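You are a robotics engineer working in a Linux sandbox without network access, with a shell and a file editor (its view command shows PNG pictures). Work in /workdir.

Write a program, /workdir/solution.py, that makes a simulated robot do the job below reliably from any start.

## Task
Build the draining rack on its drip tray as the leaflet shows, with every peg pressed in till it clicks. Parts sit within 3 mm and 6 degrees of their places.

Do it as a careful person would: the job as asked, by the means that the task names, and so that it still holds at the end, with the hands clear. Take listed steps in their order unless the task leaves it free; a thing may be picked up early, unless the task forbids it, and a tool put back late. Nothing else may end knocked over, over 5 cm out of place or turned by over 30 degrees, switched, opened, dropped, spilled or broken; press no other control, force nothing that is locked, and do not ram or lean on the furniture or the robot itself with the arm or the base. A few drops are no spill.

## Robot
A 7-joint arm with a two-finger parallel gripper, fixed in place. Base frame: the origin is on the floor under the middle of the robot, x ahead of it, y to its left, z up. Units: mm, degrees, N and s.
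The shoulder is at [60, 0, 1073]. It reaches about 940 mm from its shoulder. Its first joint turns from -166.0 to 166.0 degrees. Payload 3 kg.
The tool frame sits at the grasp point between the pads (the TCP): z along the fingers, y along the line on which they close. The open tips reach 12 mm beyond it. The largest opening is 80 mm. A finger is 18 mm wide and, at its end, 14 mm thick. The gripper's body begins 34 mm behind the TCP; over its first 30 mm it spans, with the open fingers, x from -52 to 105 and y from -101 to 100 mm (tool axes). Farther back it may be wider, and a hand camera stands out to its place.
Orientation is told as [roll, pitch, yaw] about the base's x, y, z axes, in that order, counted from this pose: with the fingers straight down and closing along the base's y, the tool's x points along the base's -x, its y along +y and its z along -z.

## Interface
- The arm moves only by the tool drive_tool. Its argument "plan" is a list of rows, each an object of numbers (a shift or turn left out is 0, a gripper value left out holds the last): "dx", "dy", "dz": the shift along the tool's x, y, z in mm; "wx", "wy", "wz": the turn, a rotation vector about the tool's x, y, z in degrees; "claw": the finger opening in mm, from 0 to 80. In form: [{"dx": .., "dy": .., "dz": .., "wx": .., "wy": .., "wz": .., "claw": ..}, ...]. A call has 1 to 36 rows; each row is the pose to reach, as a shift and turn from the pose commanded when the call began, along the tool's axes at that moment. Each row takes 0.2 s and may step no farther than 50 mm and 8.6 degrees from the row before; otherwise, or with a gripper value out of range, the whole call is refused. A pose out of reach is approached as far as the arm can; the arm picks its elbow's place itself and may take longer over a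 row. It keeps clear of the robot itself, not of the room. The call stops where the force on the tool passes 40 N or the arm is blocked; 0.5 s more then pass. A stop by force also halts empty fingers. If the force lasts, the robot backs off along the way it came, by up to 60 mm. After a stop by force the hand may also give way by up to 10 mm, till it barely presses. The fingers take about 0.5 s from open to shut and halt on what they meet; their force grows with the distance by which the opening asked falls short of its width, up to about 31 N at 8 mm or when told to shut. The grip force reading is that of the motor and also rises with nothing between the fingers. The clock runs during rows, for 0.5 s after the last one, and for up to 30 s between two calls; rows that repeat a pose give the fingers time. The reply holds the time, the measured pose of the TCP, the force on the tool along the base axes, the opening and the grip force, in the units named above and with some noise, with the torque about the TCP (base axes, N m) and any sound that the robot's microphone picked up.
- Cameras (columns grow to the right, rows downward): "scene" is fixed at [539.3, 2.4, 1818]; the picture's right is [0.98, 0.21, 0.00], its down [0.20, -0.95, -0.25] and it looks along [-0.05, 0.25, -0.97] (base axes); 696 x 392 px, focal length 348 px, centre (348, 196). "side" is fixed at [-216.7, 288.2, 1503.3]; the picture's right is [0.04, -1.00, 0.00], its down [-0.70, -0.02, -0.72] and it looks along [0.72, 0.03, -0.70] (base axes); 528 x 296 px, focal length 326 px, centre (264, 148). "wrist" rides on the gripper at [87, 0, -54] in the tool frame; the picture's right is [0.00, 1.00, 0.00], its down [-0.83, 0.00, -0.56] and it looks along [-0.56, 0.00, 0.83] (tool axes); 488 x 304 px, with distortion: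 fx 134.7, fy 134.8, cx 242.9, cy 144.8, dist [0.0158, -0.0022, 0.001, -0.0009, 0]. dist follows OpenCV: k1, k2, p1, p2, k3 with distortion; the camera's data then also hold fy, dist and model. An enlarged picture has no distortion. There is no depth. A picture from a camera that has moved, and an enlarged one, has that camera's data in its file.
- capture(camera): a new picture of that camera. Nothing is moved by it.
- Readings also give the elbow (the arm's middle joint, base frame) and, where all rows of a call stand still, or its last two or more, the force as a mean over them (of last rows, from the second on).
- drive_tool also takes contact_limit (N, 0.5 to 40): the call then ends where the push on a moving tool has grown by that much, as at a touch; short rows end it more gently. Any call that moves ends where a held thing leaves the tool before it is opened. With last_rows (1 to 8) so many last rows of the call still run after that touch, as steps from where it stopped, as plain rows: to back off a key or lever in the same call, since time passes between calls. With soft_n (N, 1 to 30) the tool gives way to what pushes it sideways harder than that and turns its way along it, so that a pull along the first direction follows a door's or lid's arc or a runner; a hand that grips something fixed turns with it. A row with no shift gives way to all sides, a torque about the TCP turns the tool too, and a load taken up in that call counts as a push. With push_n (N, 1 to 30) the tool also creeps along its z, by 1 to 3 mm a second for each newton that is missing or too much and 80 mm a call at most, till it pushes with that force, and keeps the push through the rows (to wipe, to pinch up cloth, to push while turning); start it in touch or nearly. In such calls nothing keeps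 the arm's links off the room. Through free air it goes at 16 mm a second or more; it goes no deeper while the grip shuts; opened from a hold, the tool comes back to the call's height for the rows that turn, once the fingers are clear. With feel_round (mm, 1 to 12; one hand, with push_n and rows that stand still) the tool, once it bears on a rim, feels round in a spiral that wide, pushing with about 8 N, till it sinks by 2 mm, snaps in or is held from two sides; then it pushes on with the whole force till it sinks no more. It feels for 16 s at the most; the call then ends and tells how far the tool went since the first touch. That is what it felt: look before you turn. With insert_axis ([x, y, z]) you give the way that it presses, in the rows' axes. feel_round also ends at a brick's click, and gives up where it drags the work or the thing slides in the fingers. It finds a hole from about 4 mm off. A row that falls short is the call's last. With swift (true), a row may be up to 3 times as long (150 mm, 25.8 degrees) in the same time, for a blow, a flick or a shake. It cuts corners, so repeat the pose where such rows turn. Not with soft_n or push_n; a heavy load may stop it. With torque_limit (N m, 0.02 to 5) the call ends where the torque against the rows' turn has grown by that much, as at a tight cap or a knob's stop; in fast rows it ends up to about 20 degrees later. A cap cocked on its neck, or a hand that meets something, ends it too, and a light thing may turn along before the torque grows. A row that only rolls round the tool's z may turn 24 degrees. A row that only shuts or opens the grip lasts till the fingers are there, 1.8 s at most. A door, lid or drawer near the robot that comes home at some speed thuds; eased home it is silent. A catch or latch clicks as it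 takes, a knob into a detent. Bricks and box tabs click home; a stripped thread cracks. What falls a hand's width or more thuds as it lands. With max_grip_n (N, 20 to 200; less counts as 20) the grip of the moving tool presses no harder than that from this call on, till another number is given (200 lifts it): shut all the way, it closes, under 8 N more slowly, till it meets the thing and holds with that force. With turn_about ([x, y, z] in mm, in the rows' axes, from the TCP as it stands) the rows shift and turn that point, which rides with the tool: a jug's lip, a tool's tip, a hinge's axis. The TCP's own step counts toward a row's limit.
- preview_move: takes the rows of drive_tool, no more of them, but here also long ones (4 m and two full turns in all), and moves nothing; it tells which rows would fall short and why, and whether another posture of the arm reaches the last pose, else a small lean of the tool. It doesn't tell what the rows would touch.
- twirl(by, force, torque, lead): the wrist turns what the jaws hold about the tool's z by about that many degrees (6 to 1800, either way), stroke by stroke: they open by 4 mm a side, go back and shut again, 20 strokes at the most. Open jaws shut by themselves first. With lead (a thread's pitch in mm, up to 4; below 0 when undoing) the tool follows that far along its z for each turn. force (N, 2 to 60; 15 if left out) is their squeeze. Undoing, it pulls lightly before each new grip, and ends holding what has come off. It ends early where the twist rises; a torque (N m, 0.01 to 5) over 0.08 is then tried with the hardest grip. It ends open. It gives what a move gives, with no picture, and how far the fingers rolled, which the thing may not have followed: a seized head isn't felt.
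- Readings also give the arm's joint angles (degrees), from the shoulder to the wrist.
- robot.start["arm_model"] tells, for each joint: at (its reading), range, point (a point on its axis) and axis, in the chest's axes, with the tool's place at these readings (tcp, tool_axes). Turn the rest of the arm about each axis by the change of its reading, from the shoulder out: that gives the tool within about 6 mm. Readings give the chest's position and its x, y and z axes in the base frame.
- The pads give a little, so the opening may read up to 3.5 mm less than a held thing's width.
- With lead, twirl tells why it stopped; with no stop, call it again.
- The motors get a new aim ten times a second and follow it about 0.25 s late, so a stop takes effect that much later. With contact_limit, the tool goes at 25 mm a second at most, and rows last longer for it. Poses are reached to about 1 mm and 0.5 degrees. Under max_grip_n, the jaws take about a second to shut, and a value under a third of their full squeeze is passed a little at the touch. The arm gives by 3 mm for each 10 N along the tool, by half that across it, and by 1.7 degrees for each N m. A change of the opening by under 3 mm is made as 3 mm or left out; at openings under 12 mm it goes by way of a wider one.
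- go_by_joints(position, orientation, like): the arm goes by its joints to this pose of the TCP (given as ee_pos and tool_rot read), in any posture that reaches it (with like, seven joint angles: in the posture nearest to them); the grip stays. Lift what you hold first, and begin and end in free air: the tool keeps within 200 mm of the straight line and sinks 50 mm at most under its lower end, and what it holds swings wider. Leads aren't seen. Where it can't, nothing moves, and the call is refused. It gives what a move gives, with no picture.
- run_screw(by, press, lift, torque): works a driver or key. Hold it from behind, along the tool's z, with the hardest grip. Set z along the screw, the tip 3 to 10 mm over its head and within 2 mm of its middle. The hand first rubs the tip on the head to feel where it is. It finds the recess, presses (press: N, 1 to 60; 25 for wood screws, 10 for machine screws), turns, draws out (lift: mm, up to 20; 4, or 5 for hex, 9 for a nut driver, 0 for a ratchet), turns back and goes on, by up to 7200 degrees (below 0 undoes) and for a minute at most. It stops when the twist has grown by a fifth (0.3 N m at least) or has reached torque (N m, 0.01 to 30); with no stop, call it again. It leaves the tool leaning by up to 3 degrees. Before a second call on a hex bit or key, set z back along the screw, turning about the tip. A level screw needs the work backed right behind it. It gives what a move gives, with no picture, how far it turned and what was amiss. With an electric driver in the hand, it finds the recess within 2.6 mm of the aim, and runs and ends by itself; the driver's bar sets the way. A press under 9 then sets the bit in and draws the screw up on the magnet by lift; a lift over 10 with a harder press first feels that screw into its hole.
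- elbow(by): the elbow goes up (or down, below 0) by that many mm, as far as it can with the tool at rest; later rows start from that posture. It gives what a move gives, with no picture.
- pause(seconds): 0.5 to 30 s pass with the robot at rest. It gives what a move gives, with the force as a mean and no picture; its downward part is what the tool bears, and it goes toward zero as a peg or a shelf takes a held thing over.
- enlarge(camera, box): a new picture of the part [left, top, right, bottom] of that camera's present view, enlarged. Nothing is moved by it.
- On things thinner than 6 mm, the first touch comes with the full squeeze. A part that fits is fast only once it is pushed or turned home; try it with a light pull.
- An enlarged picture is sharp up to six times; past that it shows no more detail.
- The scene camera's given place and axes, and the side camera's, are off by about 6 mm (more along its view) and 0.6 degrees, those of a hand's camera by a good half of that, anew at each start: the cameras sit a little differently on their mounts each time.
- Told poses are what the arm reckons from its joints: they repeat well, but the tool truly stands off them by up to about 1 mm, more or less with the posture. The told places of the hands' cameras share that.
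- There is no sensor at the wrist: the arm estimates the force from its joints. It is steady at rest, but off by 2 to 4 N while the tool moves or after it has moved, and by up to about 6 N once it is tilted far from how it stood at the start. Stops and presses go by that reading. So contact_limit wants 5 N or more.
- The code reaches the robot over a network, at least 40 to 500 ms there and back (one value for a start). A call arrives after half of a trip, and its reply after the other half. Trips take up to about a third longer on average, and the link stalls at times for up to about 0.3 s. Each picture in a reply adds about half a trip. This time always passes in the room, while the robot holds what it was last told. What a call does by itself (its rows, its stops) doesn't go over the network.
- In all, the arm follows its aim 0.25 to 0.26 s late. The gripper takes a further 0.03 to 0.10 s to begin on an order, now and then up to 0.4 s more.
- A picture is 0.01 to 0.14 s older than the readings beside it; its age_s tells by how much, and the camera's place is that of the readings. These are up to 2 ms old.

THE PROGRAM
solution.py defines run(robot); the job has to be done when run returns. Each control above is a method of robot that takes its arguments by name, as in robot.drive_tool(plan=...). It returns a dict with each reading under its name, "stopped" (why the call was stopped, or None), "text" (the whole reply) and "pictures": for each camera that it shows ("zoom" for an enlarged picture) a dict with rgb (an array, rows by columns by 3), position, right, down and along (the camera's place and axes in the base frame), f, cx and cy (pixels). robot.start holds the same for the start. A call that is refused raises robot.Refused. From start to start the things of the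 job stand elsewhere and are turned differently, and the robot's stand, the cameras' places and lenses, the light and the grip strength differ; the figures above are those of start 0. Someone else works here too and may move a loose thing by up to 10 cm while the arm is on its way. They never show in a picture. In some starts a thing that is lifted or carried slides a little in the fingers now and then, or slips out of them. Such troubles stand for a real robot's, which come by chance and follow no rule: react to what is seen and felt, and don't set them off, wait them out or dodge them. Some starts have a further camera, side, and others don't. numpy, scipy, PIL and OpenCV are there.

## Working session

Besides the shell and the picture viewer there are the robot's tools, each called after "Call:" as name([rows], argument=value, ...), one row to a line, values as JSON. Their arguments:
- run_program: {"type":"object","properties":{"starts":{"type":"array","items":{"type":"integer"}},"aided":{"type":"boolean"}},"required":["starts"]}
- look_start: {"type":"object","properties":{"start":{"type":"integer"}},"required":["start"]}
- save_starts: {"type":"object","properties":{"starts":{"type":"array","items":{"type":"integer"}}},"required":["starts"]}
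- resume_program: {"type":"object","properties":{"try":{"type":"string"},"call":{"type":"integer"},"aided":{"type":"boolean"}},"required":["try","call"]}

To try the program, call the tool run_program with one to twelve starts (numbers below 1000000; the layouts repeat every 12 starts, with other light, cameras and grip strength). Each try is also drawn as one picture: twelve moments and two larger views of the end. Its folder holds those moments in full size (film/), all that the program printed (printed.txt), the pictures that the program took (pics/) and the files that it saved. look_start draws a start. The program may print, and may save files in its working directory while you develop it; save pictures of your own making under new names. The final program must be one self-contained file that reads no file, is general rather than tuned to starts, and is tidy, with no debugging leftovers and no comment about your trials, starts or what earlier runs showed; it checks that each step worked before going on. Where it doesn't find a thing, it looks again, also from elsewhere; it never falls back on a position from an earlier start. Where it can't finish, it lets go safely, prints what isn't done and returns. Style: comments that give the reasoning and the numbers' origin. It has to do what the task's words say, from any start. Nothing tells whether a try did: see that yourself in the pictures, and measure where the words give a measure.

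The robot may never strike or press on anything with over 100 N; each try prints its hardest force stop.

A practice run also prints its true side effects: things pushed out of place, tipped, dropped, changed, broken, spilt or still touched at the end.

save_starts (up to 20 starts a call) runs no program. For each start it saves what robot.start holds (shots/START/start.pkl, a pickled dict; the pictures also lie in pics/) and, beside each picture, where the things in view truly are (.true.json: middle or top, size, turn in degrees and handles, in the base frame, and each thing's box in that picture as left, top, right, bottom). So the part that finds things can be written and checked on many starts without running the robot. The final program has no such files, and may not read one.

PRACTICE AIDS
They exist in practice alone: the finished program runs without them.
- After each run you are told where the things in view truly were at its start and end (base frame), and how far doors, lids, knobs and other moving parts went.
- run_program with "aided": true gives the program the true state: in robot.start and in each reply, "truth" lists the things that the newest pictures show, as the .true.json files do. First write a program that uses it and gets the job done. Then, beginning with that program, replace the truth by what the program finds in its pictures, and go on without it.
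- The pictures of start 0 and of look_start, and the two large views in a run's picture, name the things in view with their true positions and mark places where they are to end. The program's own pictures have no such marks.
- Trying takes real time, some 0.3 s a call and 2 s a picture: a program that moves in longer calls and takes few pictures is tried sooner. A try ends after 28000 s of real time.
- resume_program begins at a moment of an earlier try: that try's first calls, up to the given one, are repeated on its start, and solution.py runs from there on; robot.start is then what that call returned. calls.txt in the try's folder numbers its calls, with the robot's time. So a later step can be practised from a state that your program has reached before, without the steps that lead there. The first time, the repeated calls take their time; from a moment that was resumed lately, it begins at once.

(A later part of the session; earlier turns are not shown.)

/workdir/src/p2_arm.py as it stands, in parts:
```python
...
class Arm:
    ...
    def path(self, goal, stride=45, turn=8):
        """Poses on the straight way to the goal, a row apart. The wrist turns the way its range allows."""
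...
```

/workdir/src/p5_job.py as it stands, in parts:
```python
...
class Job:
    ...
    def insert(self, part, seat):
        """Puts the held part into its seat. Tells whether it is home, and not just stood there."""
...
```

```bash
cd /workdir; sed -n 300,560p src/p4_vision.py
```

```text
        share = (total / (seen + 0.5)).reshape(grid.shape[1:3])
        # No part is over 55 wide: a wider patch of its colour is furniture. Thin lines are colour fringes.
        share = cv2.morphologyEx(share, cv2.MORPH_TOPHAT, np.ones((11, 11), np.uint8))
        share = cv2.GaussianBlur(share, (0, 0), 1).ravel() * wanted
        best = np.argsort(-share)[:700]
        best = best[share[best] > 0.15]
        if not len(best):
            continue
        yaws = [0] if kind.is_round and abs(rest[2, 2]) > 0.9 else np.arange(0, 360, 7)
        poses = room.tray @ (pose(places[best, None], np.multiply.outer(yaws, Z)) @ turned).reshape(-1, 4, 4)
        poses = raised(poses, -room.lift(poses, skin))
        scores = np.concatenate([evidence(views, kind, part) for part in np.array_split(poses, len(yaws) // 8 + 1)])
        for _ in range(4):
            if scores.max() > 0.15:
                T = poses[scores.argmax()]
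                scores[norm((poses - T)[:, :3, 3], axis=1) < 30] = 0
                T, score = grope(views, kind.shape, T, looseness(kind, T, 3.5))
                if kind.clicks:  # a peg ends; an edge of the furniture, which looks much like it, goes on
                    beyond = T @ pose(np.outer((-2, 2), kind.foot(UPRIGHT)))
                    score -= contrast(views, kind.shape, T, beyond, 1.5).max()
                if -8 < room.lift(T, skin) < 8:  # it neither floats nor sinks
                    found.append((T, score - (0 if near is None else norm(T[:2, 3] - near[:2]) / 2000)))
    return found


def fallen_pots(views, room, near=None):
    """As candidates(), for a pot whose dark mouth doesn't show: a grey patch with the pot's outline."""
    shape, skin = POT.shape, spread(POT.shape.skin(3), 100)
    turns = [UPSIDE_DOWN, *(about(Z, np.arange(0, 180, 12)) @ LYING)]
    tile, tries = np.mgrid[-35:36:7, -35:36:7, :1].reshape(3, -1).T, []
    for middle in np.mgrid[slice(*TABLE_AREA[0], 77), slice(*TABLE_AREA[1], 77), :1].reshape(3, -1).T:
        spots = apply(room.tray, middle + tile)
        total, seen = shown(views, "grey", spots + 30 * Z)
        if np.mean(total / (seen + 0.1)) < 0.1 or near is not None and norm((spots - near)[:, :2], axis=1).min() > 200:
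            continue
        for turn in turns:
            poses = pose(spots) @ turn
            poses = raised(poses, -room.lift(poses, skin))
            total, seen = shown(views, "grey", apply(poses, skin))
            scores = contrast(views, shape, poses[len(tile) // 2], poses, 4) * total.sum(1) / (seen.sum(1) + 20)
            tries.append((scores.max(), poses[scores.argmax()]))
    found = []
    for _, T in sorted(tries, key=lambda item: -item[0])[:8]:
        T, score = grope(views, shape, T, looseness(POT, T, 3.5))
        total, seen = shown(views, "grey", apply(T, skin)[None])
        found.append((T, score * total.sum() / (seen.sum() + 20)))
    return found


def lookalikes(kind, T):
    """Poses that look much like T: a bar rolled onto another face, the divider with its fins turned."""
    if kind is DIVIDER:
        return T @ about(Z, (0, 30, 60))
    return T @ about(X, (0, 90, 180, 270)) if kind in (BEARER, RAIL) else T[None]


def laid_flat(kind, T, room):
    """The nearest pose in which the part rests flat on the table, the board or the tray's floor."""
    ups = np.array([(rest @ symmetry)[2, :3] for rest, _ in kind.rests for symmetry in kind.symmetries])
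    up = T[:3, :3] @ ups[np.argmax(ups @ T[2, :3])]
    flat = nudged(T, np.r_[0, 0, 0, swing(up, Z)])
    gaps = room.tray[2, 3] + np.array([TABLE_Z, BOARD_Z, 0]) - kind.shape.lowest(flat)
    return raised(flat, gaps[abs(gaps).argmin()])


def realigned(views, kind, T, match):
    """A bar's long edges fit anywhere along it, and its holes one pitch off: so a fit is tried all along it."""
    if kind.is_round or kind is DIVIDER or match.detail > 0.88:
        return T, match
    starts = T @ pose(np.outer(range(-105, 106, 7), X))
    other = max((fit_pose(views, kind.shape, start, looseness(kind, start, 1)) for start in starts),
                key=lambda item: item[1].quality)
    return other if other[1].quality > match.quality + 0.08 else (T, match)


def measure(views, kind, guess, room):
    """The exact pose of a loose part from close views, and how well it matches."""
    shape, skin = kind.shape, kind.shape.skin(4)
    groped, _ = grope(views, shape, guess, looseness(kind, guess, 2.5))
    fits = [fit_pose(views, shape, T, looseness(kind, T, 2)) for T in lookalikes(kind, groped)]

    def score(T, match):  # a pose that floats or sinks by more than the pictures' error is unlikely
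        return match.quality - np.clip(abs(room.lift(T, skin)) - 3, 0, 8) / 40

    scores = [score(*item) for item in fits]
    # Pictures tell tilt and height least well. So a pose that rests flat wins if it fits about as well.
    for T in (*lookalikes(kind, guess), fits[np.argmax(scores)][0]):
        flat = laid_flat(kind, T, room)
        flat, _ = grope(views, shape, flat, looseness(kind, flat, 2.5) * (1, 1, 0, 0, 0, 1))
        fits.append(fit_pose(views, shape, flat, np.diag((2, 2, 0.3, 0, 0, 2)), (2.5, 1.5, 1)))
        scores.append(score(*fits[-1]) + 0.06)
    T, match = realigned(views, kind, *fits[np.argmax(scores)])
    sunk = -room.lift(T, skin)
    return raised(T, sunk * (0 < sunk < 3)), match


def measure_seated(views, kind, target):
    """The pose of a part that is thought to be in its seat; the divider may have any turn in there."""
    shape, yaws = (DIVIDER_TOP, range(-40, 50, 10)) if kind is DIVIDER else (kind.shape, [0])
    turn = 4 if kind is DIVIDER else 1
    T, match = max((fit_pose(views, shape, start, np.diag((1.5, 1.5, 0.1, 0.4, 0.4, turn)), (2.5, 1.5, 1))
                    for start in target @ about(Z, yaws)), key=lambda item: item[1].quality)
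    # Pictures tell height least well: it counts as down in its seat unless a freer fit is clearly better.
    high, high_match = fit_pose(views, shape, raised(T, 3), np.diag((1.5, 1.5, 3, 2, 2, 1)))
    return (shape, high, high_match) if high_match.support > match.support + 0.08 else (shape, T, match)


def measure_hold(view, kind, expected):
    """The pose of a part in the fingers, where it can only slide and turn flat between the pads."""
    x, y, z = view.tool[:3, :3].T
    lever = np.cross(np.radians(y), (expected - view.tool)[:3, 3])
    slips = np.array([np.r_[x, 0, 0, 0], np.r_[z, 0, 0, 0], np.r_[lever, y]])
    play = np.array([np.r_[0.5 * y, 0, 0, 0], np.r_[0, 0, 0, 0.3 * x], np.r_[0, 0, 0, 0.3 * z],
                     np.r_[0, 0, 0, expected[:3, 2] * 3 * (kind is DIVIDER)]])
    down = -(x[2] * slips[0] + z[2] * slips[1])

    def best_of(starts, freedom):
        fits = [fit_pose([view], kind.shape, nudged(expected, start), np.vstack([freedom, play]), (3, 2, 1.5, 1))
                for start in starts]
        scores = [match.detail - start.any() * (0.05 if match.quality > 0.7 else 0.2)
                  - norm(turn_of(T @ inv(expected))) / 100 for start, (T, match) in zip(starts, fits)]
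        return max(scores), fits[np.argmax(scores)]

    # Sliding straight down is by far the likeliest. One picture can be read in several ways, so a part
    # that has slid, and still more one that has turned, must fit clearly better. Pegs are too light to turn.
    score, best = best_of(np.outer(range(0, MOST_SLIDE + 1, 3), down), np.vstack([0.5 * slips, 0.7 * down]))
    if score < 0.65 and not kind.clicks:
        others = []
        for turn in range(-66, 67, 6):  # what hangs from the very tips may swing far
            moves = np.array(list(itertools.product(range(-15, 16, 3), range(-6, 31, 3), [0]))) @ slips
            swung = view.tool @ about(Y, turn) @ inv(view.tool) @ expected
            tries = nudged(swung, moves)
            scores = contrast([view], kind.shape, tries[len(tries) // 2], tries, 2)
            others += [(scores[k], tries[k]) for k in np.argsort(-scores)[:2]]
        fits = [fit_pose([view], kind.shape, T, np.vstack([2 * slips, play]), (3, 2, 1.5, 1))
                for _, T in sorted(others, key=lambda item: -item[0])[:20]]
        other = max(fits, key=lambda item: item[1].detail * (item[1].length > 100))
        if other[1].detail > max(score + 0.15, 0.7):
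            best = other
    return realigned([view], kind, *best)


def measure_miss(view, kind, held, seat, carrier):
    """For a peg that stands on the rim of its hole: its pose, and its seat, as one and the same picture shows them.

    The touch tells the foot's height, which a picture from one side can't.
    """
    foot, rim = kind.foot(held), kind.foot(raised(seat, kind.entry))
    ray = foot - view.pose[:3, 3]
    held = pose(ray * (rim[2] - 0.5 - foot[2]) / ray[2]) @ held
    tilts = [np.r_[np.cross(np.radians(axis), held[:3, 3] - foot), axis] for axis in (X, Y)]
    held, _ = fit_pose([view], kind.shape, held, np.vstack([np.diag((1.5, 1.5, 0.2, 0, 0, 0)), tilts]), (2.5, 1.5, 1))
    shape, T = carrier
    seen, match = fit_pose([view], shape, T, np.diag((1.0, 1, 0, 0, 0, 0.3)), (2.5, 1.5, 1))
    return held, seen @ inv(T) @ seat if match.quality > 0.6 else seat


def footness(view, T):
    """Whether the end of a plate peg at T that points to the camera is its foot (above 0) or its top.

    From the end face to the side, the shading steps twice on the chamfered foot and once on the rounded
    top. A hidden end shows no step, and gives about 0.
    """
    eye = (inv(T) @ view.pose)[:3, 3]
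    radii, heights = np.transpose([(1.5, -40), *FOOT, (6, -35)])
    along = np.linspace(0, 3, 61)
    radii, heights = (np.interp(along, range(4), values) for values in (radii, heights * -np.sign(eye[2])))
    turns = np.arctan2(eye[1], eye[0]) + np.radians(np.arange(-52, 53, 3))[:, None]
    points = np.stack(np.broadcast_arrays(radii * np.cos(turns), radii * np.sin(turns), heights), -1)
    shade = np.log(sample(view.rgb, view.project(apply(inv(view.pose) @ T, points))).mean(2) + 10)
    shade = shade.reshape(5, 7, -1).mean(1)
    steps = np.tanh(abs(shade[:, 4:] - shade[:, :-4]) / 0.08)  # samples 20 and 40 lie on the chamfer's edges
    return np.median(steps[:, 34:43].max(1) - 0.6 * steps[:, 14:29].max(1))


def mouth_shade(views, T):
    """How bright the pictures are where a pot at T has its mouth, with the tray as 1."""
    shades = []
    for view in views:
        cells, inside = view.cells(apply(inv(view.pose) @ T, POT_MOUTH.skin(4)))
        shades += list(view.rgb[cells][inside].mean(1) / view.camera.white.mean())
    return np.median(shades) if shades else 0.45


def mouth_up(views, T):
    """Whether a pot that stands at T, or the other way up, shows its mouth (0.15 to 0.35) or base (0.65)."""
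    return mouth_shade(views, T if T[2, 2] > 0 else T @ UPSIDE_DOWN) <= 0.45


def match_tray(view, around, span, cell, margin, yaws, heights):
    """Slides a plan of the tray and its surroundings over the picture, as seen from above.

    Tries each yaw and floor height within span of the point around. Gives the likeness and the pose.
    """
    (u0, u1), (v0, v1) = TRAY_AREA
    corner = np.array([u0 - margin[0], v0 - margin[1]])
    v, u = np.mgrid[corner[1]:v1 + margin[1]:cell, corner[0]:u1 + margin[0]:cell]
    plan = np.full(u.shape + (2,), (-0.14, -0.15), np.float32)  # redness and brightness against the tray's
    plan[HeightMap.within(u, v, BOARD_AREA)] = 0.21, -0.7
    plan[HeightMap.within(u, v, TRAY_AREA)] = 0, 0
    green = np.round((FITTINGS.skin(3)[:, :2] - corner) / cell).astype(int)
    plan[green[:, 1], green[:, 0]] = -0.4, -0.6
    plan[np.hypot(u - RING[0], v - RING[1]) < 27] = 0, 0
    logs = np.log(cv2.GaussianBlur(view.rgb, (0, 0), 1) + 4)
    channels = [logs[..., 0] - logs[..., 1], np.ascontiguousarray(logs[..., 1])]
    rows, columns = (n + 2 * int(span / cell) for n in u.shape)
    grid = np.stack([*np.mgrid[:rows, :columns][::-1], np.zeros((rows, columns))], -1) * cell
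    grid[..., :2] += corner - int(span / cell) * cell
    best = (-1, None)
    for yaw, height in itertools.product(yaws, heights):
        T = pose((*around[:2], height), yaw * Z)
        pixels = view.project(apply(inv(view.pose) @ raised(T, RIM_Z), grid))
        likeness = sum(weight * cv2.matchTemplate(sample(channel, pixels), plan[..., k].copy(), cv2.TM_CCOEFF_NORMED)
                       for k, (channel, weight) in enumerate(zip(channels, (0.7, 0.3))))
        _, peak, _, where = cv2.minMaxLoc(likeness)
        if peak > best[0]:
            best = (peak, T @ pose((*((np.array(where) - int(span / cell)) * cell), 0)))
    return best


def pad_edges(opening):
    """Two sharp edges of each black pad, on the camera's side: its tip and its back."""
    lines = both_fingers(np.array([(9, 2.5, 9.4), (9, 7.5, 9.4), (9, 9.2, 0), (9, 9.2, 8)]), opening)
    return Shape([], None, [(line, X, None) for line in lines.reshape(4, 2, 3)])


def calibrate(views, pad_views, tray):
    """Fits the tray's pose and the wrist camera's mount together; the pads tie the camera to the tool."""
    all_pads = [(view, pad_edges(view.opening)) for view in pad_views]
    camera = views[0].camera
    for pads, reaches in (([], (10, 8, 6, 4, 3)), (all_pads, (5, 3, 2, 1.5, 1, 1))):
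        mount = camera.mount

        def scene(values):
            undo = inv(mount @ pose(values[:3], values[3:6]))
            trays = pose(values[10:].reshape(-1, 3)) @ nudged(tray, np.r_[values[6:9], 0, 0, values[9]])
            return ([(view, FITTINGS, undo @ inv(view.told) @ T) for view, T in zip(views, trays)]
                    + [(view, shape, undo @ inv(view.told) @ view.tool) for view, shape in pads])

        # The mount's shift and turn, the tray's shift and yaw, and the error of the arm's pose in each view.
        match = fit(scene, (3, 3, 5, 0.5, 0.5, 0.5, 10, 10, 15, 3) + (0.5, 0.5, 0.5) * len(views), reaches)
        camera.mount = mount @ pose(match.values[:3], match.values[3:6])
        tray = nudged(tray, np.r_[match.values[6:9], 0, 0, match.values[9]])
    return tray, match


def tray_white(views, tray):
    """The colour of the bare tray, leaving out what is overexposed."""
    floor = apply(tray, np.mgrid[-60:61:6, -80:81:6, :1].reshape(3, -1).T)
    colours = []
    for view in views:
        cells, inside = view.cells(apply(inv(view.pose), floor))
        colours.append(view.rgb[cells][inside])
    colours = np.vstack(colours)
    limit = max(245, np.percentile(colours.max(1), 10))
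    return np.median(colours[colours.max(1) <= limit], axis=0)


def is_there(views, shape, T, match):
    """True fits rest on edges for over 0.7 of the outline and have a contrast over 0.55; false ones far less."""
    return match.length > 25 and match.support > 0.65 and contrast(views, shape, T, T[None], 1.5)[0] > 0.3
```

```bash
cd /workdir; cat dev/tail.py; cat dev/res.py; cat dev/exp_pot.py; cat dev/go_on.py; cat dev/misses.py
```

```text
# ======== development tail: logs what the program does (not part of the final program) ========
import pickle as _pk, time as _tm, traceback as _tb, functools as _ft
np.set_printoptions(precision=1, suppress=True, linewidth=200)
_DROP = {}
_DROP0 = {'bearer': .1, 'rail': .1, 'plate peg': .4, 'tall peg': .5, 'pot': .5, 'divider': .5}
_L = {'f': None, 'job': None, 'n': 0, 'truth': None, 'views': [], 'calls': 0}
def _log(*a): print('%3d %5.0f' % (_L['calls'], _L['job'].arm.state['clock']), *a, file=_L['f'], flush=True)
def _loc(T):
    tr = _L['job'].tray
    T = T if tr is None else inv(tr) @ T
    return '%s up%s' % (T[:3, 3], T[2, :3].round(2).tolist())
_NAMES = {'bearer': 'short bearer', 'rail': 'peg rail', 'plate peg': 'plate peg', 'tall peg': 'tall glass peg', 'pot': 'cutlery pot', 'divider': 'cutlery divider'}
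def _err(kind, T):
    c = [t for t in _L['truth'] or [] if t['name'] == _NAMES[kind.name]]
    if not c: return ''
    t = min(c, key=lambda t: norm(T[:3, 3] - t['centre']))
    yaw = ' yaw %.1f/%.0f' % ((np.degrees(np.arctan2(T[1, 0], T[0, 0])) + 90) % 90 - 45, (t['yaw'] + 90) % 90 - 45) if kind is DIVIDER else ''
    return 'ERR%s tilt %.0f/%.0f' % (T[:3, 3] - t['centre'], angle(T[:3, 2], Z), t['tilt']) + yaw
def _draw(views, shape, T, tag):
    ims = []
    for v in views:
        im = v.rgb.astype(np.uint8).copy(); Tc = inv(v.pose) @ T
        for q in v.project(apply(Tc, outline(v, shape, Tc)[0])): im[int(q[1] + .5), int(q[0] + .5)] = (255, 0, 255)
        ims.append(im)
    _L['n'] += 1; name = 'v%03d_%s' % (_L['n'], tag.replace(' ', ''))
    cv2.imwrite(name + '.jpg', np.hstack(ims)[..., ::-1], [1, 92]); return name
class _Robot:
    def __init__(s, r): s._r = r; s.start = r.start; s.Refused = r.Refused
    def __getattr__(s, k):
        f = getattr(s._r, k)
        def g(**kw):
            j = _L['job']; drop = False
            if _DROP and k == 'drive_tool' and j:
                if not (j.arm.holding and j.load): _L['when'] = None
                else:
                    part = j.load[0]; rg = _L.setdefault('rng', np.random.default_rng(_DROP.get('seed', 0) + int(next(iter(s.start['pictures'].values()))['rgb'].sum())))
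                    if _L.get('when') is None:
                        _L['when'] = int(rg.integers(2, _DROP.get('rows', 16))) if rg.random() < _DROP.get(part.kind.name, 0) and getattr(part, 'dropped', 0) < _DROP.get('most', 1) else 10 ** 6
                    if _L['when'] < len(kw['plan']):
                        drop = True; part.dropped = getattr(part, 'dropped', 0) + 1; n = _L['when']; _L['when'] = 10 ** 6
                        kw = dict(plan=kw['plan'][:n] + [dict(x, claw=min(80, j.arm.width + 14)) for x in (kw['plan'][n:] + kw['plan'][-1:] * 2)[:3]])
                    _L['when'] -= len(kw['plan'])
            r = f(**kw); _L['calls'] += 1
            if drop:
                f(plan=[dict(dz=0)] * 2); r = dict(f(plan=[dict(claw=0)] * 3), stopped='dropped'); _L['calls'] += 2; _log('DROP', part.kind.name, r['width'])
            if r.get('truth') is not None: _L['truth'] = r['truth']
            _L.setdefault('joints', []).append(r.get('joint angles'))
            if k == 'go_by_joints': _log('  SQUARE', np.round(_L['job'].arm.state['joint angles']), np.round(r['joint angles']), r['stopped'])
            if k == 'enlarge': _L['views'].append((_L['calls'], r['pictures']['zoom'], _L['job'].arm.pose, _L['job'].arm.width))
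            if k == 'drive_tool':
                x = [l[:110] for l in r['text'].split('\n') if l.split(':')[0] not in ('clock','ee_pos','tool_rot','wrist_force','moment','width','grasp_force','joint angles','elbow','chest position','chest axes',"joints allow a turn about the tool's z of",'truth','mean force','stops so far')]
                x = ['TOUCH' if 'changed by as much' in l else l for l in x]
                if x or abs(r['wrist_force'][2]) > 6: _log('      ', [o for o in kw if o != 'plan'], 'z', r['ee_pos'][2], 'F', r['wrist_force'], 'w', r['width'], x)
            return r
        return g
def _wrap(owner, name, after):
    f = owner[name] if isinstance(owner, dict) else getattr(owner, name)
    @_ft.wraps(f)
    def g(*a, **k):
        r = f(*a, **k); after(r, *a); return r
    if isinstance(owner, dict): owner[name] = g
    else: setattr(owner, name, g)
def _there(r, views, shape, T, m):
    kind = [k for k in (BEARER, *RAILS, PEG, TALL_PEG, POT, DIVIDER) if k.shape is shape or k is DIVIDER][0]
    _log('  see', kind.name, r, _loc(T), 's%.2f d%.2f n%d c%.2f' % (m.support, m.detail, m.length, contrast(views, shape, T, T[None], 1.5)[0]), _err(kind, T), _draw(views, shape, T, kind.name))
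_wrap(globals(), 'is_there', _there)
_wrap(globals(), 'match_tray', lambda r, *a: _log('match %.2f' % r[0], r[1][:3, 3], turn_of(r[1])))
_wrap(globals(), 'calibrate', lambda r, v, *a: _log('calib', r[0][:3, 3], '%.2f s%.2f' % (turn_of(r[0])[2], r[1].support), v[0].camera.mount[:3, 3], turn_of(v[0].camera.mount), v[0].camera.white))
_wrap(globals(), 'candidates', lambda r, v, kind, *a: _log('cands', kind.name, [('%.2f' % s, (inv(_L['job'].tray) @ T)[:3, 3].round().astype(int).tolist()) for T, s in sorted(r, key=lambda x: -x[1])[:4]]))
_wrap(Planner, 'plan', lambda r, s, part, *a: _log('PLAN none') if r is None else _log('PLAN', part.kind.name, 'lean %.0f>%.0f' % (angle(r.pick[:3, 2], -Z), angle((r.target @ inv(r.in_hand))[:3, 2], -Z)), 'grip', inv(r.in_hand)[:3, 3], 'open', r.opening, 'FINAL' if r.final else 'VIA', _loc(r.target)))
_wrap(Planner, 'shove', lambda r, *a: r and _log('SHOVE', _loc(r[0]), r[1] @ _L['job'].tray[:3, :3]))
_wrap(Job, 'obstacles', lambda r, *a: _log('OBSTACLES', [(p.kind.name, _loc(p.pose)[:22]) for p in r]))
_tt = Job.track_tray
def _track(s):
    j, before = s.jostled, s.tray; _tt(s)
    if j: _log('  TRAY', (inv(before) @ s.tray)[:3, 3], _last['s'][-1:], _draw(_last['views'], FITTINGS, s.tray, 'tray'))
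Job.track_tray = _track
_last = {}
_L['rec'] = []
_wrap(Job, 'shoot', lambda r, *a: setattr(r, 'call', _L['calls']))
def _rec(what):
    def f(r, views, kind, *a):
        _L['rec'].append(dict(what=what, calls=[v.call for v in views], kind=kind.name, guess=a[0] if what == 'measure' else None,
            parts=[(p.kind.name, p.pose) for p in _L['job'].parts], truth=[t for t in _L['truth'] or [] if t['name'] == _NAMES[kind.name]]))
    return f
_wrap(globals(), 'measure', _rec('measure')); _wrap(globals(), 'candidates', _rec('candidates'))
_fp = fit_pose
def fit_pose(views, shape, *a, **k):
    r = _fp(views, shape, *a, **k); _last['views'] = views; _last.setdefault('s', []).append('%.2f' % r[1].support); return r
_wrap(globals(), 'measure_hold', lambda r, *a: _last.update(m=r[1]))
_ch = Job.check_hold
def _check_hold(s):
    before = s.load[1]; _last['s'] = []; v = _ch(s); m = _last['m']; part, now = s.load; T = s.arm.pose @ now
    _L['rec'].append(dict(what='hold', calls=[v.call], kind=part.kind.name, guess=s.arm.pose @ before, truth=[t for t in _L['truth'] or [] if t['name'] == _NAMES[part.kind.name]]))
    _log('  hold', 'd', (now - before)[:3, 3], turn_of(now @ inv(before)), 's%.2f d%.2f fits%d' % (m.support, m.detail, len(_last['s']) - 9), 'n', m.length, 'w', s.arm.width, _err(part.kind, T), 'EXP' + _err(part.kind, s.arm.pose @ before)[3:], _draw(_last['views'], part.kind.shape, T, 'hold')); return v
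Job.check_hold = _check_hold
_wrap(globals(), 'measure_miss', lambda r, v, kind, held, seat, c: _log('  MISS foot-hole', (r[0] @ (0, 0, kind.shape.lowest(UPRIGHT), 1) - r[1] @ (0, 0, kind.shape.lowest(UPRIGHT), 1))[:3], 'tilt %.1f' % angle(r[0][:3, 2], Z), 'seat d', (r[1] - seat)[:3, 3], _err(kind, r[0]), _draw([v], kind.shape, r[0], 'miss')))
def _crisp(r, v, T):
    _L['rec'].append(dict(what='end', calls=[v.call], guess=T)); _log('  END? %.2f' % r, _draw([v], PEG.shape, T, 'end'))
_wrap(globals(), 'footness', _crisp)
_bd = Job.bear_down
def _bear(s, tool, short, force):
    arm, steps, slide = s.arm, [], s.arm.slide
    def note(): steps.append((arm.pose, arm.aim, arm.state['wrist_force'], arm.clicked))
    def noted(*a, **k): r = slide(*a, **k); note(); return r
    note(); arm.slide = noted
    try: return _bd(s, tool, short, force)
    finally:
        del arm.slide
        if s.load: _L['rec'].append(dict(what='press', calls=[_L['calls']], kind=s.load[0].kind.name, in_hand=s.load[1], tool=tool, short=short, steps=steps))
Job.bear_down = _bear
_wrap(Job, 'rock', lambda r, s, tool, short, pull: _log('  ROCK', r, pull @ about(Z, s.arm.bearing(tool[:3, 3]))[:3, :3], 'left %.1f' % (s.arm.pose[2, 3] - tool[2, 3])))
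_wrap(globals(), 'mouth_shade', lambda r, v, T: abs(T[2, 2]) < .9 and _log('  END? pot %.2f' % r, _draw(v, POT.shape, T, 'end')))
_ti = Trouble.__init__
def _trouble(s, *a):
    _ti(s, *a); _log('TROUBLE', a, _loc(_L['job'].arm.pose), _L['job'].arm.state['joint angles'], _last.get('s', [])[-1:])
Trouble.__init__ = _trouble
_ji = Job.__init__
def _job_init(s, r): _ji(s, r); _L['job'] = s
Job.__init__ = _job_init
_KINDS = [BEARER, *RAILS, PEG, TALL_PEG, POT, DIVIDER]
def _state(j):
    return dict(tray=j.tray.tolist(), parts=[(_KINDS.index(p.kind), p.pose.tolist(), p.seated, p.strayed) for p in j.parts],
                seats=[None if s.part is None else j.parts.index(s.part) if s.part in j.parts else -1 for s in j.seats]) if j.tray is not None else None
_br = Job.bring
def _bring(s, part, *a, **k):
    _L.setdefault('states', {})[_L['calls']] = _state(s); _log('BRING', part.kind.name, 'aside' if not a or a[0] is None else 'seat %d' % s.seats.index(a[0])); return _br(s, part, *a, **k)
Job.bring = _bring
_run = run
def run(robot):
    _L['f'] = open('log.txt', 'w'); t = _tm.time()
    try: _run(_Robot(robot))
    except Exception: print(_tb.format_exc()[-400:]); print(_tb.format_exc(), file=_L['f'], flush=True)
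    finally:
        j = _L['job']; _log('END real %.0f s, cpu %.0f s' % (_tm.time() - t, _tm.process_time()))
        _pk.dump(dict(joints=_L['joints'], rec=_L['rec'], views=_L['views'], tray=j.tray, mount=j.camera.mount, white=j.camera.white, parts=[(p.kind.name, p.pose) for p in j.parts], states=_L.get('states')), open('dump.pkl', 'wb'))
# res.py RUN EXPFILE CALL [DROP] (CALL = number of a BRING line in the log): solution.py that restores the job's state from RUN's dump and runs experiment(job) (for resume_program)
import sys,pickle,glob,re,numpy as np
D=pickle.load(open(f'/workdir/runs/{sys.argv[1]}/dump.pkl','rb'))
n=int(sys.argv[1].split('start')[1])%12
st=pickle.load(open(f'/workdir/shots/{n}/start.pkl','rb'))
L=lambda a:np.asarray(a).round(6).tolist()
src=''.join(open(f).read() for f in sorted(glob.glob('/workdir/src/p[0-9]_*.py')))+open('/workdir/dev/tail.py').read()
call=int(sys.argv[3]); S=D['states'][call]
src+=f"""
_DROP={sys.argv[4] if len(sys.argv)>4 else {}}
_STATE={S!r}
{open(sys.argv[2]).read()}
def _resumed(robot):
    robot.start={{**robot.start,**robot._r.pause(seconds=0.5),'pictures':robot._r.capture(camera='wrist')['pictures']}}
    job=Job(robot); job.tray=np.array(_STATE['tray']); job.camera.mount=np.array({L(D['mount'])}); job.camera.white=np.array({L(D['white'])})
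    job.parts=[Part(_KINDS[k],np.array(T),a,b) for k,T,a,b in _STATE['parts']]
    for s,i in zip(job.seats,_STATE['seats']): s.part=None if i is None else job.parts[i] if i>=0 else Part(PEG,None,True)
    job.arm.bench=job.tray; experiment(job)
_run=_resumed
"""
open('/workdir/solution.py','w').write(src); compile(src,'s','exec')
def experiment(job):
    job.seats = job.seats[:14]
    try: job.fill_seats()
    except Trouble as t: print(t)
    print(job.report())
def experiment(job):
    job.fill_seats(); job.inspect(); print(job.report())
import glob,re,sys
tot=0
for f in sorted(glob.glob('/workdir/runs/*/log.txt')):
    run=f.split('/')[3]
    if run<sys.argv[1]: continue
    L=open(f).read().split('\n'); n=sum('snap' in l or 'click' in l and 'heard' in l for l in L); tot+=n
    for i,l in enumerate(L):
        if 'MISS' in l:
            F=[re.search(r"z (\S+) F (\[.*?\])",x) for x in L[i-4:i] if ' F [' in x]
            nxt=[x for x in L[i+1:i+25] if 'snap' in x or 'MISS' in x or 'TROUBLE' in x][:1]
            print(run,l.split()[0],re.sub(' +',' ',l[l.index('foot-hole')+9:l.index('seat d')]),re.sub(' +',' ',l[l.index('ERR'):l.rindex(' v')]) if 'ERR' in l else '',F[-1].groups() if F else '', '->', 'snap' if nxt and 'snap' in nxt[0] else 'MISS' if nxt and 'MISS' in nxt[0] else nxt and nxt[0][18:50])
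print('clicks',tot)
```

```bash
cd /workdir; python3 dev/misses.py 031; for r in runs/031_*; do echo $r; grep -E "ROCK|MISS" $r/log.txt | cut -c1-150; done
```

```text
clicks 58
runs/031_start7200
runs/031_start7201
210   266   ROCK True [ 0.1  1.5 12.5] left 7.1
runs/031_start7203
209   352   ROCK True [-2.6 -1.8 12.5] left 9.0
runs/031_start7205
runs/031_start7206
runs/031_start7208
```

```bash
cd /workdir; cat src/p2_arm.py; cat > dev/t_press.py <<'E'
import sys,glob,pickle,numpy as np
sys.path.insert(0,'/workdir/dev')
np.set_printoptions(precision=1,suppress=True,linewidth=200)
out=[]
for pre in sys.argv[1:]:
  for f in sorted(glob.glob(f'/workdir/runs/{pre}*/dump.pkl')):
    D=pickle.load(open(f,'rb'))
    for r in D['rec']:
        if r['what']=='press' and 'peg' in r['kind'] and r['short']==7:
            p0,a0,f0,_=r['steps'][0]; p1,a1,f1,c=r['steps'][-1]
            b=np.arctan2(p0[1,3],p0[0,3]-60); R=np.array([[np.cos(b),-np.sin(b),0],[np.sin(b),np.cos(b),0],[0,0,1]])
            out.append(np.r_[(p0-r['tool'])[:3,3]@R, (p1-r['tool'])[:3,3]@R, (np.array(f1)-f0)@R, r['kind']=='tall peg'])
out=np.array(out)
for t in (0,1):
    o=out[out[:,-1]==t]; print(len(o)); print(o.mean(0)); print(o.std(0)); print(abs(o).max(0))
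E
python3 dev/t_press.py 031
```

```text
# ------------------------------------------------------------------------------------------------ arm

class Arm:
    """The robot's controls in terms of poses, and what the arm can reach."""

    def __init__(self, robot):
        self.robot, self.state = robot, robot.start
        model = robot.start["arm_model"]
        chest = frame(robot.start["chest axes"], robot.start["chest position"])
        self.zero, self.limits = np.array(model["at"]), np.array(model["range"])
        self.axes = np.array(model["axis"]) @ chest[:3, :3].T
        self.pivots = apply(chest, np.array(model["point"]))
        self.tool = chest @ frame(model["tool_axes"], model["tcp"])
        self.shoulder = self.pivots[0]
        self.aim = self.pose  # the commanded pose, from which rows count
        self.holding = self.clicked = False
        self.bench = None  # the tray's frame, once it is known: it tells where the wall is

    @property
    def pose(self):
        rotation = Rotation.from_euler("xyz", self.state["tool_rot"], degrees=True)
        return pose(self.state["ee_pos"], rotation.as_rotvec(degrees=True)) @ DOWN

    @property
    def width(self):
        return self.state["width"]

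    @property
    def force(self):
        return np.array(self.state["wrist_force"])

    @property
    def push(self):
        """How hard the tool presses down."""
        return self.force[2]

    def bearing(self, points):
        offset = points - self.shoulder
        return np.degrees(np.arctan2(offset[..., 1], offset[..., 0]))

    def forward(self, joints):
        """The tool's poses, and each joint's axis and pivot, for a stack of joint angles."""
        T, axes, pivots = pose(np.zeros((len(joints), 3))), [], []
        for axis, pivot, change in zip(self.axes, self.pivots, (joints - self.zero).T):
            axes.append(T[:, :3, :3] @ axis)
            pivots.append(T[:, :3, :3] @ pivot + T[:, :3, 3])
            T = T @ pose(pivot) @ about(axis, change) @ pose(-pivot)
        return T @ self.tool, np.stack(axes, 1), np.stack(pivots, 1)

    @staticmethod
    def lean_and_yaw(T, near):
        """The tool's turn as a lean from straight down after a yaw, which is taken close to near."""
        lean = swing(-Z, T[..., :3, 2])
        yaw = turn_of(pose(turn=-lean) @ T @ DOWN)[..., 2]
        return lean, near + (yaw - near + 180) % 360 - 180

    def solve(self, T):
        """For a stack of poses: joint angles with the elbow up, their strain (inf: out of reach), and
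        three points in the forearm and the wrist, which are about 60 thick in radius."""
        bearing = self.bearing(T[:, :3, 3] - 250 * T[:, :3, 2])
        middle = self.limits[6].mean()
        joints = np.tile([0.0, 15, 0, 95, 0, 70, 0], (len(T), 1))
        joints[:, 0], joints[:, 6] = bearing, bearing - self.lean_and_yaw(T, bearing - middle)[1]
        mobility = np.array([1, 1, 0.05, 1, 1, 1, 1])  # the arm itself hardly swings its elbow aside
        for _ in range(14):  # damped Newton steps, in which 300 mm count as much as a radian
            now, axes, pivots = self.forward(joints)
            error = np.c_[(T - now)[:, :3, 3] / 300, np.radians(turn_of(T @ inv(now)))]
            jacobian = np.concatenate([np.cross(axes, now[:, None, :3, 3] - pivots) / 300, axes], 2)
            weighted = jacobian * mobility[:, None]
            normal = np.swapaxes(jacobian, 1, 2) @ weighted + 0.002 * np.eye(6)
            step = np.degrees(weighted @ np.linalg.solve(normal, error[..., None]))[..., 0]
            joints += step * np.minimum(1, 25 / (abs(step).max(1, keepdims=True) + 1e-9))
        joints[:, 6] = middle + (joints[:, 6] - middle + 180) % 360 - 180
        limits = self.limits.copy()
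        limits[3, 0] = 24  # about here the arm is stretched straight
        spare = np.minimum(joints - limits[:, 0], limits[:, 1] - joints).min(1)
        links = np.stack([(pivots[:, 3] + pivots[:, 4]) / 2, pivots[:, 4], apply(T, -207 * Z[None])[:, 0]], 1)
        if self.bench is not None:  # 2 mm from the wall count as a degree from a joint's limit
            hand, wrist = (abs(apply(inv(self.bench), points)[..., 0]).max(1)
                           for points in (apply(T, HAND.skin(40)), links))
            spare = np.minimum(spare, 5 + (ELBOW_ROOM - np.maximum(hand, wrist + 60)) / 2)
        reached = (norm(error, axis=1) < 0.005) & (spare > 10)
        return joints, np.where(reached, np.maximum(0, 30 - spare) / 10, np.inf), links

    def eased(self, poses):
        """Of poses in the order of liking, the first that is easy to reach, else the first within reach."""
        strain = self.solve(poses)[1]
        return poses[np.argmax((strain < 1.5) * 1 + np.isfinite(strain))]

    def path(self, goal, stride=45, turn=8):
        """Poses on the straight way to the goal, a row apart. The wrist turns the way its range allows."""
        start = self.aim
        here, there = self.state["joint angles"], self.solve(goal[None])[0][0]
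        lean0, yaw0 = self.lean_and_yaw(start, here[0] + here[2] - here[6])
        small = norm(turn_of(goal @ inv(start))) < 10
        lean1, yaw1 = self.lean_and_yaw(goal, yaw0 if small else there[0] + there[2] - there[6])
        shift = (goal - start)[:3, 3]
        rows = int(max(norm(shift) / stride, (abs(yaw1 - yaw0) + norm(lean1 - lean0)) / turn)) + 1
        t = np.linspace(0, 1, rows + 1)[1:, None]
        yaws = about(Z, yaw0 + t[:, 0] * (yaw1 - yaw0))
        return pose(start[:3, 3] + t * shift, lean0 + t * (lean1 - lean0)) @ yaws @ DOWN

    def listen(self, reply):
        heard = [line for line in reply["text"].splitlines() if line.startswith("heard")]
        self.clicked |= any(word in line for line in heard for word in ("snap", "click"))
        return reply

    def drive(self, steps, claw=None, **options):
        """One call with rows given as poses in the tool's frame."""
        rows = [dict(zip(("dx", "dy", "dz", "wx", "wy", "wz"), map(float, (*step[:3, 3], *turn_of(step)))))
                for step in steps]
        if claw is not None:
            rows = [dict(row, claw=float(claw)) for row in rows]
        try:
            self.state = self.listen(self.robot.drive_tool(plan=rows, **options))
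        except self.robot.Refused as refusal:
            raise Trouble(f"a move was refused: {refusal}") from refusal
        way, self.aim = self.aim[:3, :3] @ steps[-1][:3, 3], self.aim @ steps[-1]
        lag = np.r_[(self.pose - self.aim)[:3, 3], turn_of(self.pose @ inv(self.aim))]
        if self.state["stopped"] and "contact_limit" in options:  # the command stays on its line
            self.aim = pose(way * (lag[:3] @ way) / (way @ way)) @ self.aim
        elif self.state["stopped"] or "push_n" in options:
            self.aim = self.pose
        elif abs(self.push) < 6:
            # The arm moves in steps of about 1 mm and 0.5 degrees, so chasing a small lag only rocks it.
            self.aim = nudged(self.aim, lag * (1 if norm(lag) > 3 else 0.2))
        if self.holding and self.width < 6:  # the thinnest part is 12 wide
            self.holding = False
            raise Trouble("it slipped out of the fingers")

    def go(self, goal, claw=None):
        """Goes straight through free air; a held part is spared jolts."""
        for _ in range(8):
            poses = self.path(goal, 30, 6) if self.holding else self.path(goal)
            leg = poses[:20]  # these turn by less than 180 degrees, so their rotation vectors can't be mistaken
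            self.drive(inv(self.aim) @ leg, claw)
            if self.state["stopped"] or norm((self.pose - leg[-1])[:3, 3]) > 40:
                break
            if len(leg) == len(poses):
                return
        raise Trouble("the arm did not get there")

    def settle(self, goal):
        """Goes to a pose that has to be met as well as the arm can."""
        for _ in range(4):
            self.go(goal)
            left = inv(self.pose) @ goal
            if norm(left[:3, 3]) < 1.3 and norm(turn_of(left)) < 0.8:
                return
        if norm(left[:3, 3]) > 2.5 or norm(turn_of(left)) > 2:
            raise Trouble("the arm did not get there")

    def slide(self, shift, limit=None, stride=10):
        """A slow straight move, which ends at a touch of limit N. Tells whether it touched."""
        rows = min(36, int(norm(shift) / stride) + 1)
        steps = np.linspace(0, 1, rows + 1)[1:, None] * (self.aim[:3, :3].T @ shift)
        self.drive(pose(steps), **({"contact_limit": limit} if limit else {}))
        return bool(self.state["stopped"])

    def square_up(self):
        """Over many moves the elbow drifts aside, where it costs reach. This swings it back toward the top,
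        by no joint over 35 degrees: then the tool strays by less than 25 mm meanwhile."""
        now = np.array(self.state["joint angles"])
        (upright,), (strain,), _ = self.solve(self.pose[None])
        if abs(now[2]) > 20 and np.isfinite(strain):
            like = now + (upright - now) * min(1, 35 / abs(upright - now).max())
            with suppress(self.robot.Refused):
                self.state = self.robot.go_by_joints(position=self.state["ee_pos"], like=like.tolist(),
                                                     orientation=self.state["tool_rot"])
                self.aim = self.pose

    def grip(self, opening):
        self.holding = False
        self.drive([pose()] * 2, opening)
48
[ 0.2 -0.1 19.   0.1 -0.1  6.4 -0.8  0.2  4.1  0. ]
[0.5 0.4 0.5 0.4 0.3 1.5 1.2 1.2 2.2 0. ]
[ 1.1  0.8 20.1  0.9  0.7 12.7  4.2  3.7 12.5  0. ]
10
[ 0.1 -0.1 22.9  0.3 -0.1  6.2 -0.   0.3  2.7  1. ]
[0.2 0.4 0.3 0.3 0.2 0.3 0.8 0.7 0.9 0. ]
[ 0.5  0.7 23.3  0.8  0.6  6.5  1.4  1.4  4.6  1. ]
```

```bash
cd /workdir; grep -E "BRING|DROP|TROUBLE|END|see pot|PLAN" runs/034_start7203/log.txt | cut -c1-170 | head -40; grep -E "BRING" runs/031_start7203/log.txt | tail -8; python3 dev/res.py 031_start7203 dev/exp_pot.py 405 "{'pot':1,'most':1,'rows':14,'seed':3}"
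```

```text
  0   635 BRING pot seat 12
  6   644   see pot True [ 211.8 -162.3   38. ] up[0.0, -0.0, 1.0] s0.84 d0.85 n985 c0.75 ERR[-0.5  0.1  0.1] tilt 0/0 v001_pot
  7   644 PLAN pot lean 0>0 grip [ 0.  0. 20.] open 79 FINAL [173.  45.  45.] up[0.0, 0.0, 1.0]
 19   659 DROP pot 0.0
 19   664 TROUBLE ('it slipped out of the fingers',) [197.6 -84.1 101.6] up[0.0, 0.0, -1.0] [27.2, 29.3, -0.5, 111.9, 0.5, 38.9, 6.8] ['0.82']
 28   674   see pot False [198.1 -85.4  62.1] up[-0.03, -0.04, 1.0] s0.47 d0.48 n973 c0.41 ERR[41.4 60.9 24.2] tilt 3/0 v003_pot
 36   685   see pot True [ 211.4 -157.5   38. ] up[0.0, -0.0, 1.0] s0.85 d0.85 n978 c0.73 ERR[-0.4  0.7  0.1] tilt 0/0 v004_pot
 37   685 PLAN pot lean 0>0 grip [ 0.  0. 20.] open 79 FINAL [173.  45.  45.] up[0.0, 0.0, 1.0]
 47   702 TROUBLE ('it slipped out of the fingers',) [181.3   4.3 103.5] up[-0.0, -0.0, -1.0] [30.5, 41.1, -0.4, 90.7, 0.2, 48.2, 13.8] ['0.82']
 56   712   see pot False [195.    5.8  45. ] up[0.0, 0.0, 1.0] s0.45 d0.46 n931 c0.36 ERR[  317.  -1071.6   770.1] tilt 0/90 v006_pot
 68   729   see pot False [ 35.  -79.   27.6] up[-0.97, 0.26, -0.0] s0.62 d0.56 n814 c0.48 ERR[  144.1 -1017.7   752.7] tilt 90/90 v007_pot
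 76   741   see pot False [197.6 -28.2  61. ] up[-0.98, 0.16, 0.11] s0.52 d0.52 n418 c0.49 ERR[  294.7 -1097.4   786.2] tilt 84/90 v008_pot
 80   745   see pot False [175.  -17.2   5.4] up[-0.97, -0.26, -0.0] s0.54 d0.54 n472 c0.44 ERR[  286.6 -1073.6   730.6] tilt 90/90 v009_pot
 84   750   see pot False [ 67.1 -57.7  27.6] up[-1.0, -0.0, 0.0] s0.50 d0.49 n330 c0.34 ERR[  181.8 -1025.5   752.7] tilt 90/90 v010_pot
100   781   see pot False [167.1 -62.6  54.2] up[-0.93, 0.37, 0.01] s0.49 d0.51 n416 c0.44 ERR[  248.8 -1100.    779.4] tilt 90/90 v011_pot
104   787   see pot False [ -1.8 -55.4  27.5] up[-1.0, -0.0, 0.0] s0.39 d0.38 n247 c0.32 ERR[ 134.9 -975.   752.6] tilt 90/90 v012_pot
112   799   see pot True [ 34.7 -75.5  20.5] up[-0.97, 0.26, 0.0] s0.68 d0.64 n801 c0.51 ERR[  146.4 -1015.    745.6] tilt 90/90 v013_pot
115   804   END? pot 0.68 v014_end
119   810   END? pot 0.92 v015_end
120   810 PLAN none
120   810 PLAN pot lean 40>50 grip [ 0. -0. 28.] open 79 VIA [-180. -125.   38.] up[0.0, 0.0, 1.0]
120   810 PLAN pot lean 15>75 grip [-0. -0. 28.] open 79 VIA [-180. -125.   38.] up[0.0, 0.0, 1.0]
120   810 PLAN pot lean 15>75 grip [-0. -0. 28.] open 79 VIA [-225. -140.   38.] up[0.0, 0.0, 1.0]
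120   810 PLAN pot lean 15>75 grip [-0. -0. 28.] open 79 VIA [-225. -140.   38.] up[0.0, 0.0, 1.0]
120   810 PLAN none
120   810 PLAN pot lean 15>75 grip [-0. -0. 28.] open 79 VIA [-225. -140.   38.] up[0.0, 0.0, 1.0]
120   810 PLAN pot lean 15>75 grip [-0. -0. 28.] open 79 VIA [-225. -140.   38.] up[0.0, 0.0, 1.0]
120   810 PLAN pot lean 15>75 grip [-0. -0. 28.] open 79 VIA [-225. -140.   38.] up[0.0, 0.0, 1.0]
120   810 BRING rail aside
126   824 PLAN rail lean 0>0 grip [-21.  -0.  54.] open 36 VIA [-225. -140.    6.] up[0.0, 0.0, 1.0]
142   855 BRING pot aside
151   866   see pot False [ 32.6 -79.9  20.4] up[-1.0, -0.0, 0.0] s0.55 d0.56 n537 c0.38 ERR[  141.8 -1016.6   745.5] tilt 90/90 v019_pot
159   878   see pot False [-37.7 -57.2  33.9] up[-0.96, -0.28, 0.05] s0.42 d0.43 n395 c0.46 ERR[ 108.4 -950.8  759. ] tilt 87/90 v020_pot
163   883   see pot False [-39.6 -60.5  38.2] up[-0.96, -0.25, 0.08] s0.46 d0.46 n429 c0.44 ERR[ 104.7 -951.8  763.3] tilt 85/90 v021_pot
171   895   see pot False [ 28.8 -78.5  27.4] up[-0.97, 0.26, 0.0] s0.47 d0.48 n449 c0.37 ERR[  140.1 -1013.    752.6] tilt 90/90 v022_pot
175   900   see pot False [177.8 -20.8  38.2] up[-0.98, 0.21, -0.01] s0.48 d0.50 n419 c0.50 ERR[  286.  -1078.1   763.3] tilt 90/90 v023_pot
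179   906   see pot False [  47.6 -258.9    5.5] up[-1.0, 0.0, -0.0] s0.44 d0.44 n402 c0.27 ERR[   25.2 -1153.4   730.6] tilt 90/90 v024_pot
195   936   see pot False [ 98.8 -57.4  62.3] up[-0.98, 0.19, -0.0] s0.53 d0.50 n410 c0.46 ERR[  204.4 -1047.8   787.4] tilt 90/90 v025_pot
199   941   see pot False [165.5 -63.1  55.8] up[-0.95, 0.3, 0.01] s0.50 d0.51 n420 c0.47 ERR[  247.3 -1099.2   781. ] tilt 90/90 v026_pot
203   946   see pot False [-38.8 -57.4  32. ] up[-1.0, -0.02, 0.06] s0.47 d0.51 n419 c0.49 ERR[ 107.5 -950.1  757.1] tilt 87/90 v027_pot
217   362 BRING plate peg seat 6
249   410 BRING plate peg seat 7
281   455 BRING plate peg seat 8
311   498 BRING plate peg seat 9
342   542 BRING plate peg seat 10
373   588 BRING plate peg seat 11
405   633 BRING pot seat 12
542   860 BRING divider seat 13
```

Call:
resume_program(try="031_start7203", call=405, aided=true)

```text
start 7203: the program ran to its end; ended at 1145 s after 333 calls; force stops 0; side effects: none; picture: runs/035_start7203/film.png
truly, at the start (base frame, mm): short bearer middle [396.0, 566.0, 758.0], turned 45.0 degrees; short bearer middle [357.0, 605.0, 758.0], turned 45.0 degrees; peg rail middle [322.0, 702.0, 758.0], turned 30.0 degrees; peg rail middle [358.0, 450.0, 758.0], turned 133.0 degrees; cutlery pot middle [568.0, 213.0, 790.0], turned -14.0 degrees; cutlery divider middle [783.0, 176.0, 799.0], turned -87.0 degrees; plate peg middle [643.0, 191.0, 785.0], turned -45.0 degrees; plate peg middle [682.0, 230.0, 785.0], turned -45.0 degrees; plate peg middle [721.0, 269.0, 785.0], turned -45.0 degrees; plate peg middle [760.0, 308.0, 785.0], turned -45.0 degrees; plate peg middle [679.0, 156.0, 785.0], turned -45.0 degrees; plate peg middle [718.0, 194.0,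 785.0], turned -45.0 degrees; plate peg middle [757.0, 233.0, 785.0], turned -45.0 degrees; plate peg middle [796.0, 272.0, 785.0], turned -45.0 degrees; tall glass peg middle [799.0, 346.0, 810.0], turned -45.0 degrees; tall glass peg middle [834.0, 311.0, 810.0], turned -45.0 degrees
truly, at the end (base frame, mm): short bearer middle [470.0, 542.0, 765.0], turned 45.0 degrees; short bearer middle [600.0, 412.0, 765.0], turned 45.0 degrees; peg rail middle [505.0, 447.0, 777.0], turned 135.0 degrees; peg rail middle [565.0, 507.0, 777.0], turned 135.0 degrees; cutlery pot middle [722.0, 449.0, 783.0], turned -38.0 degrees; cutlery divider middle [783.0, 176.0, 799.0], turned -87.0 degrees; plate peg middle [520.0, 552.0, 815.0], turned -2.0 degrees; plate peg middle [580.0, 493.0, 815.0], turned 56.0 degrees; plate peg middle [460.0, 492.0, 815.0], turned 7.0 degrees; plate peg middle [520.0, 433.0, 815.0], turned 35.0 degrees; plate peg middle [550.0, 522.0, 815.0], turned 30.0 degrees; plate peg middle [609.0, 463.0, 815.0], turned -62.0 degrees; plate peg middle [490.0, 462.0, 815.0], turned 56.0 degrees; plate peg middle [549.0, 403.0, 815.0], turned -21.0 degrees; tall glass peg middle [799.0, 347.0, 810.0], turned -45.0 degrees; tall glass peg middle [834.0, 311.0, 810.0], turned -45.0 degrees
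pot: it slipped out of the fingers
pot: it was not found
pot: it was not found
pot: it was not found
a pot could not be brought to its place
Not in place: 1 x pot, 1 x divider
```

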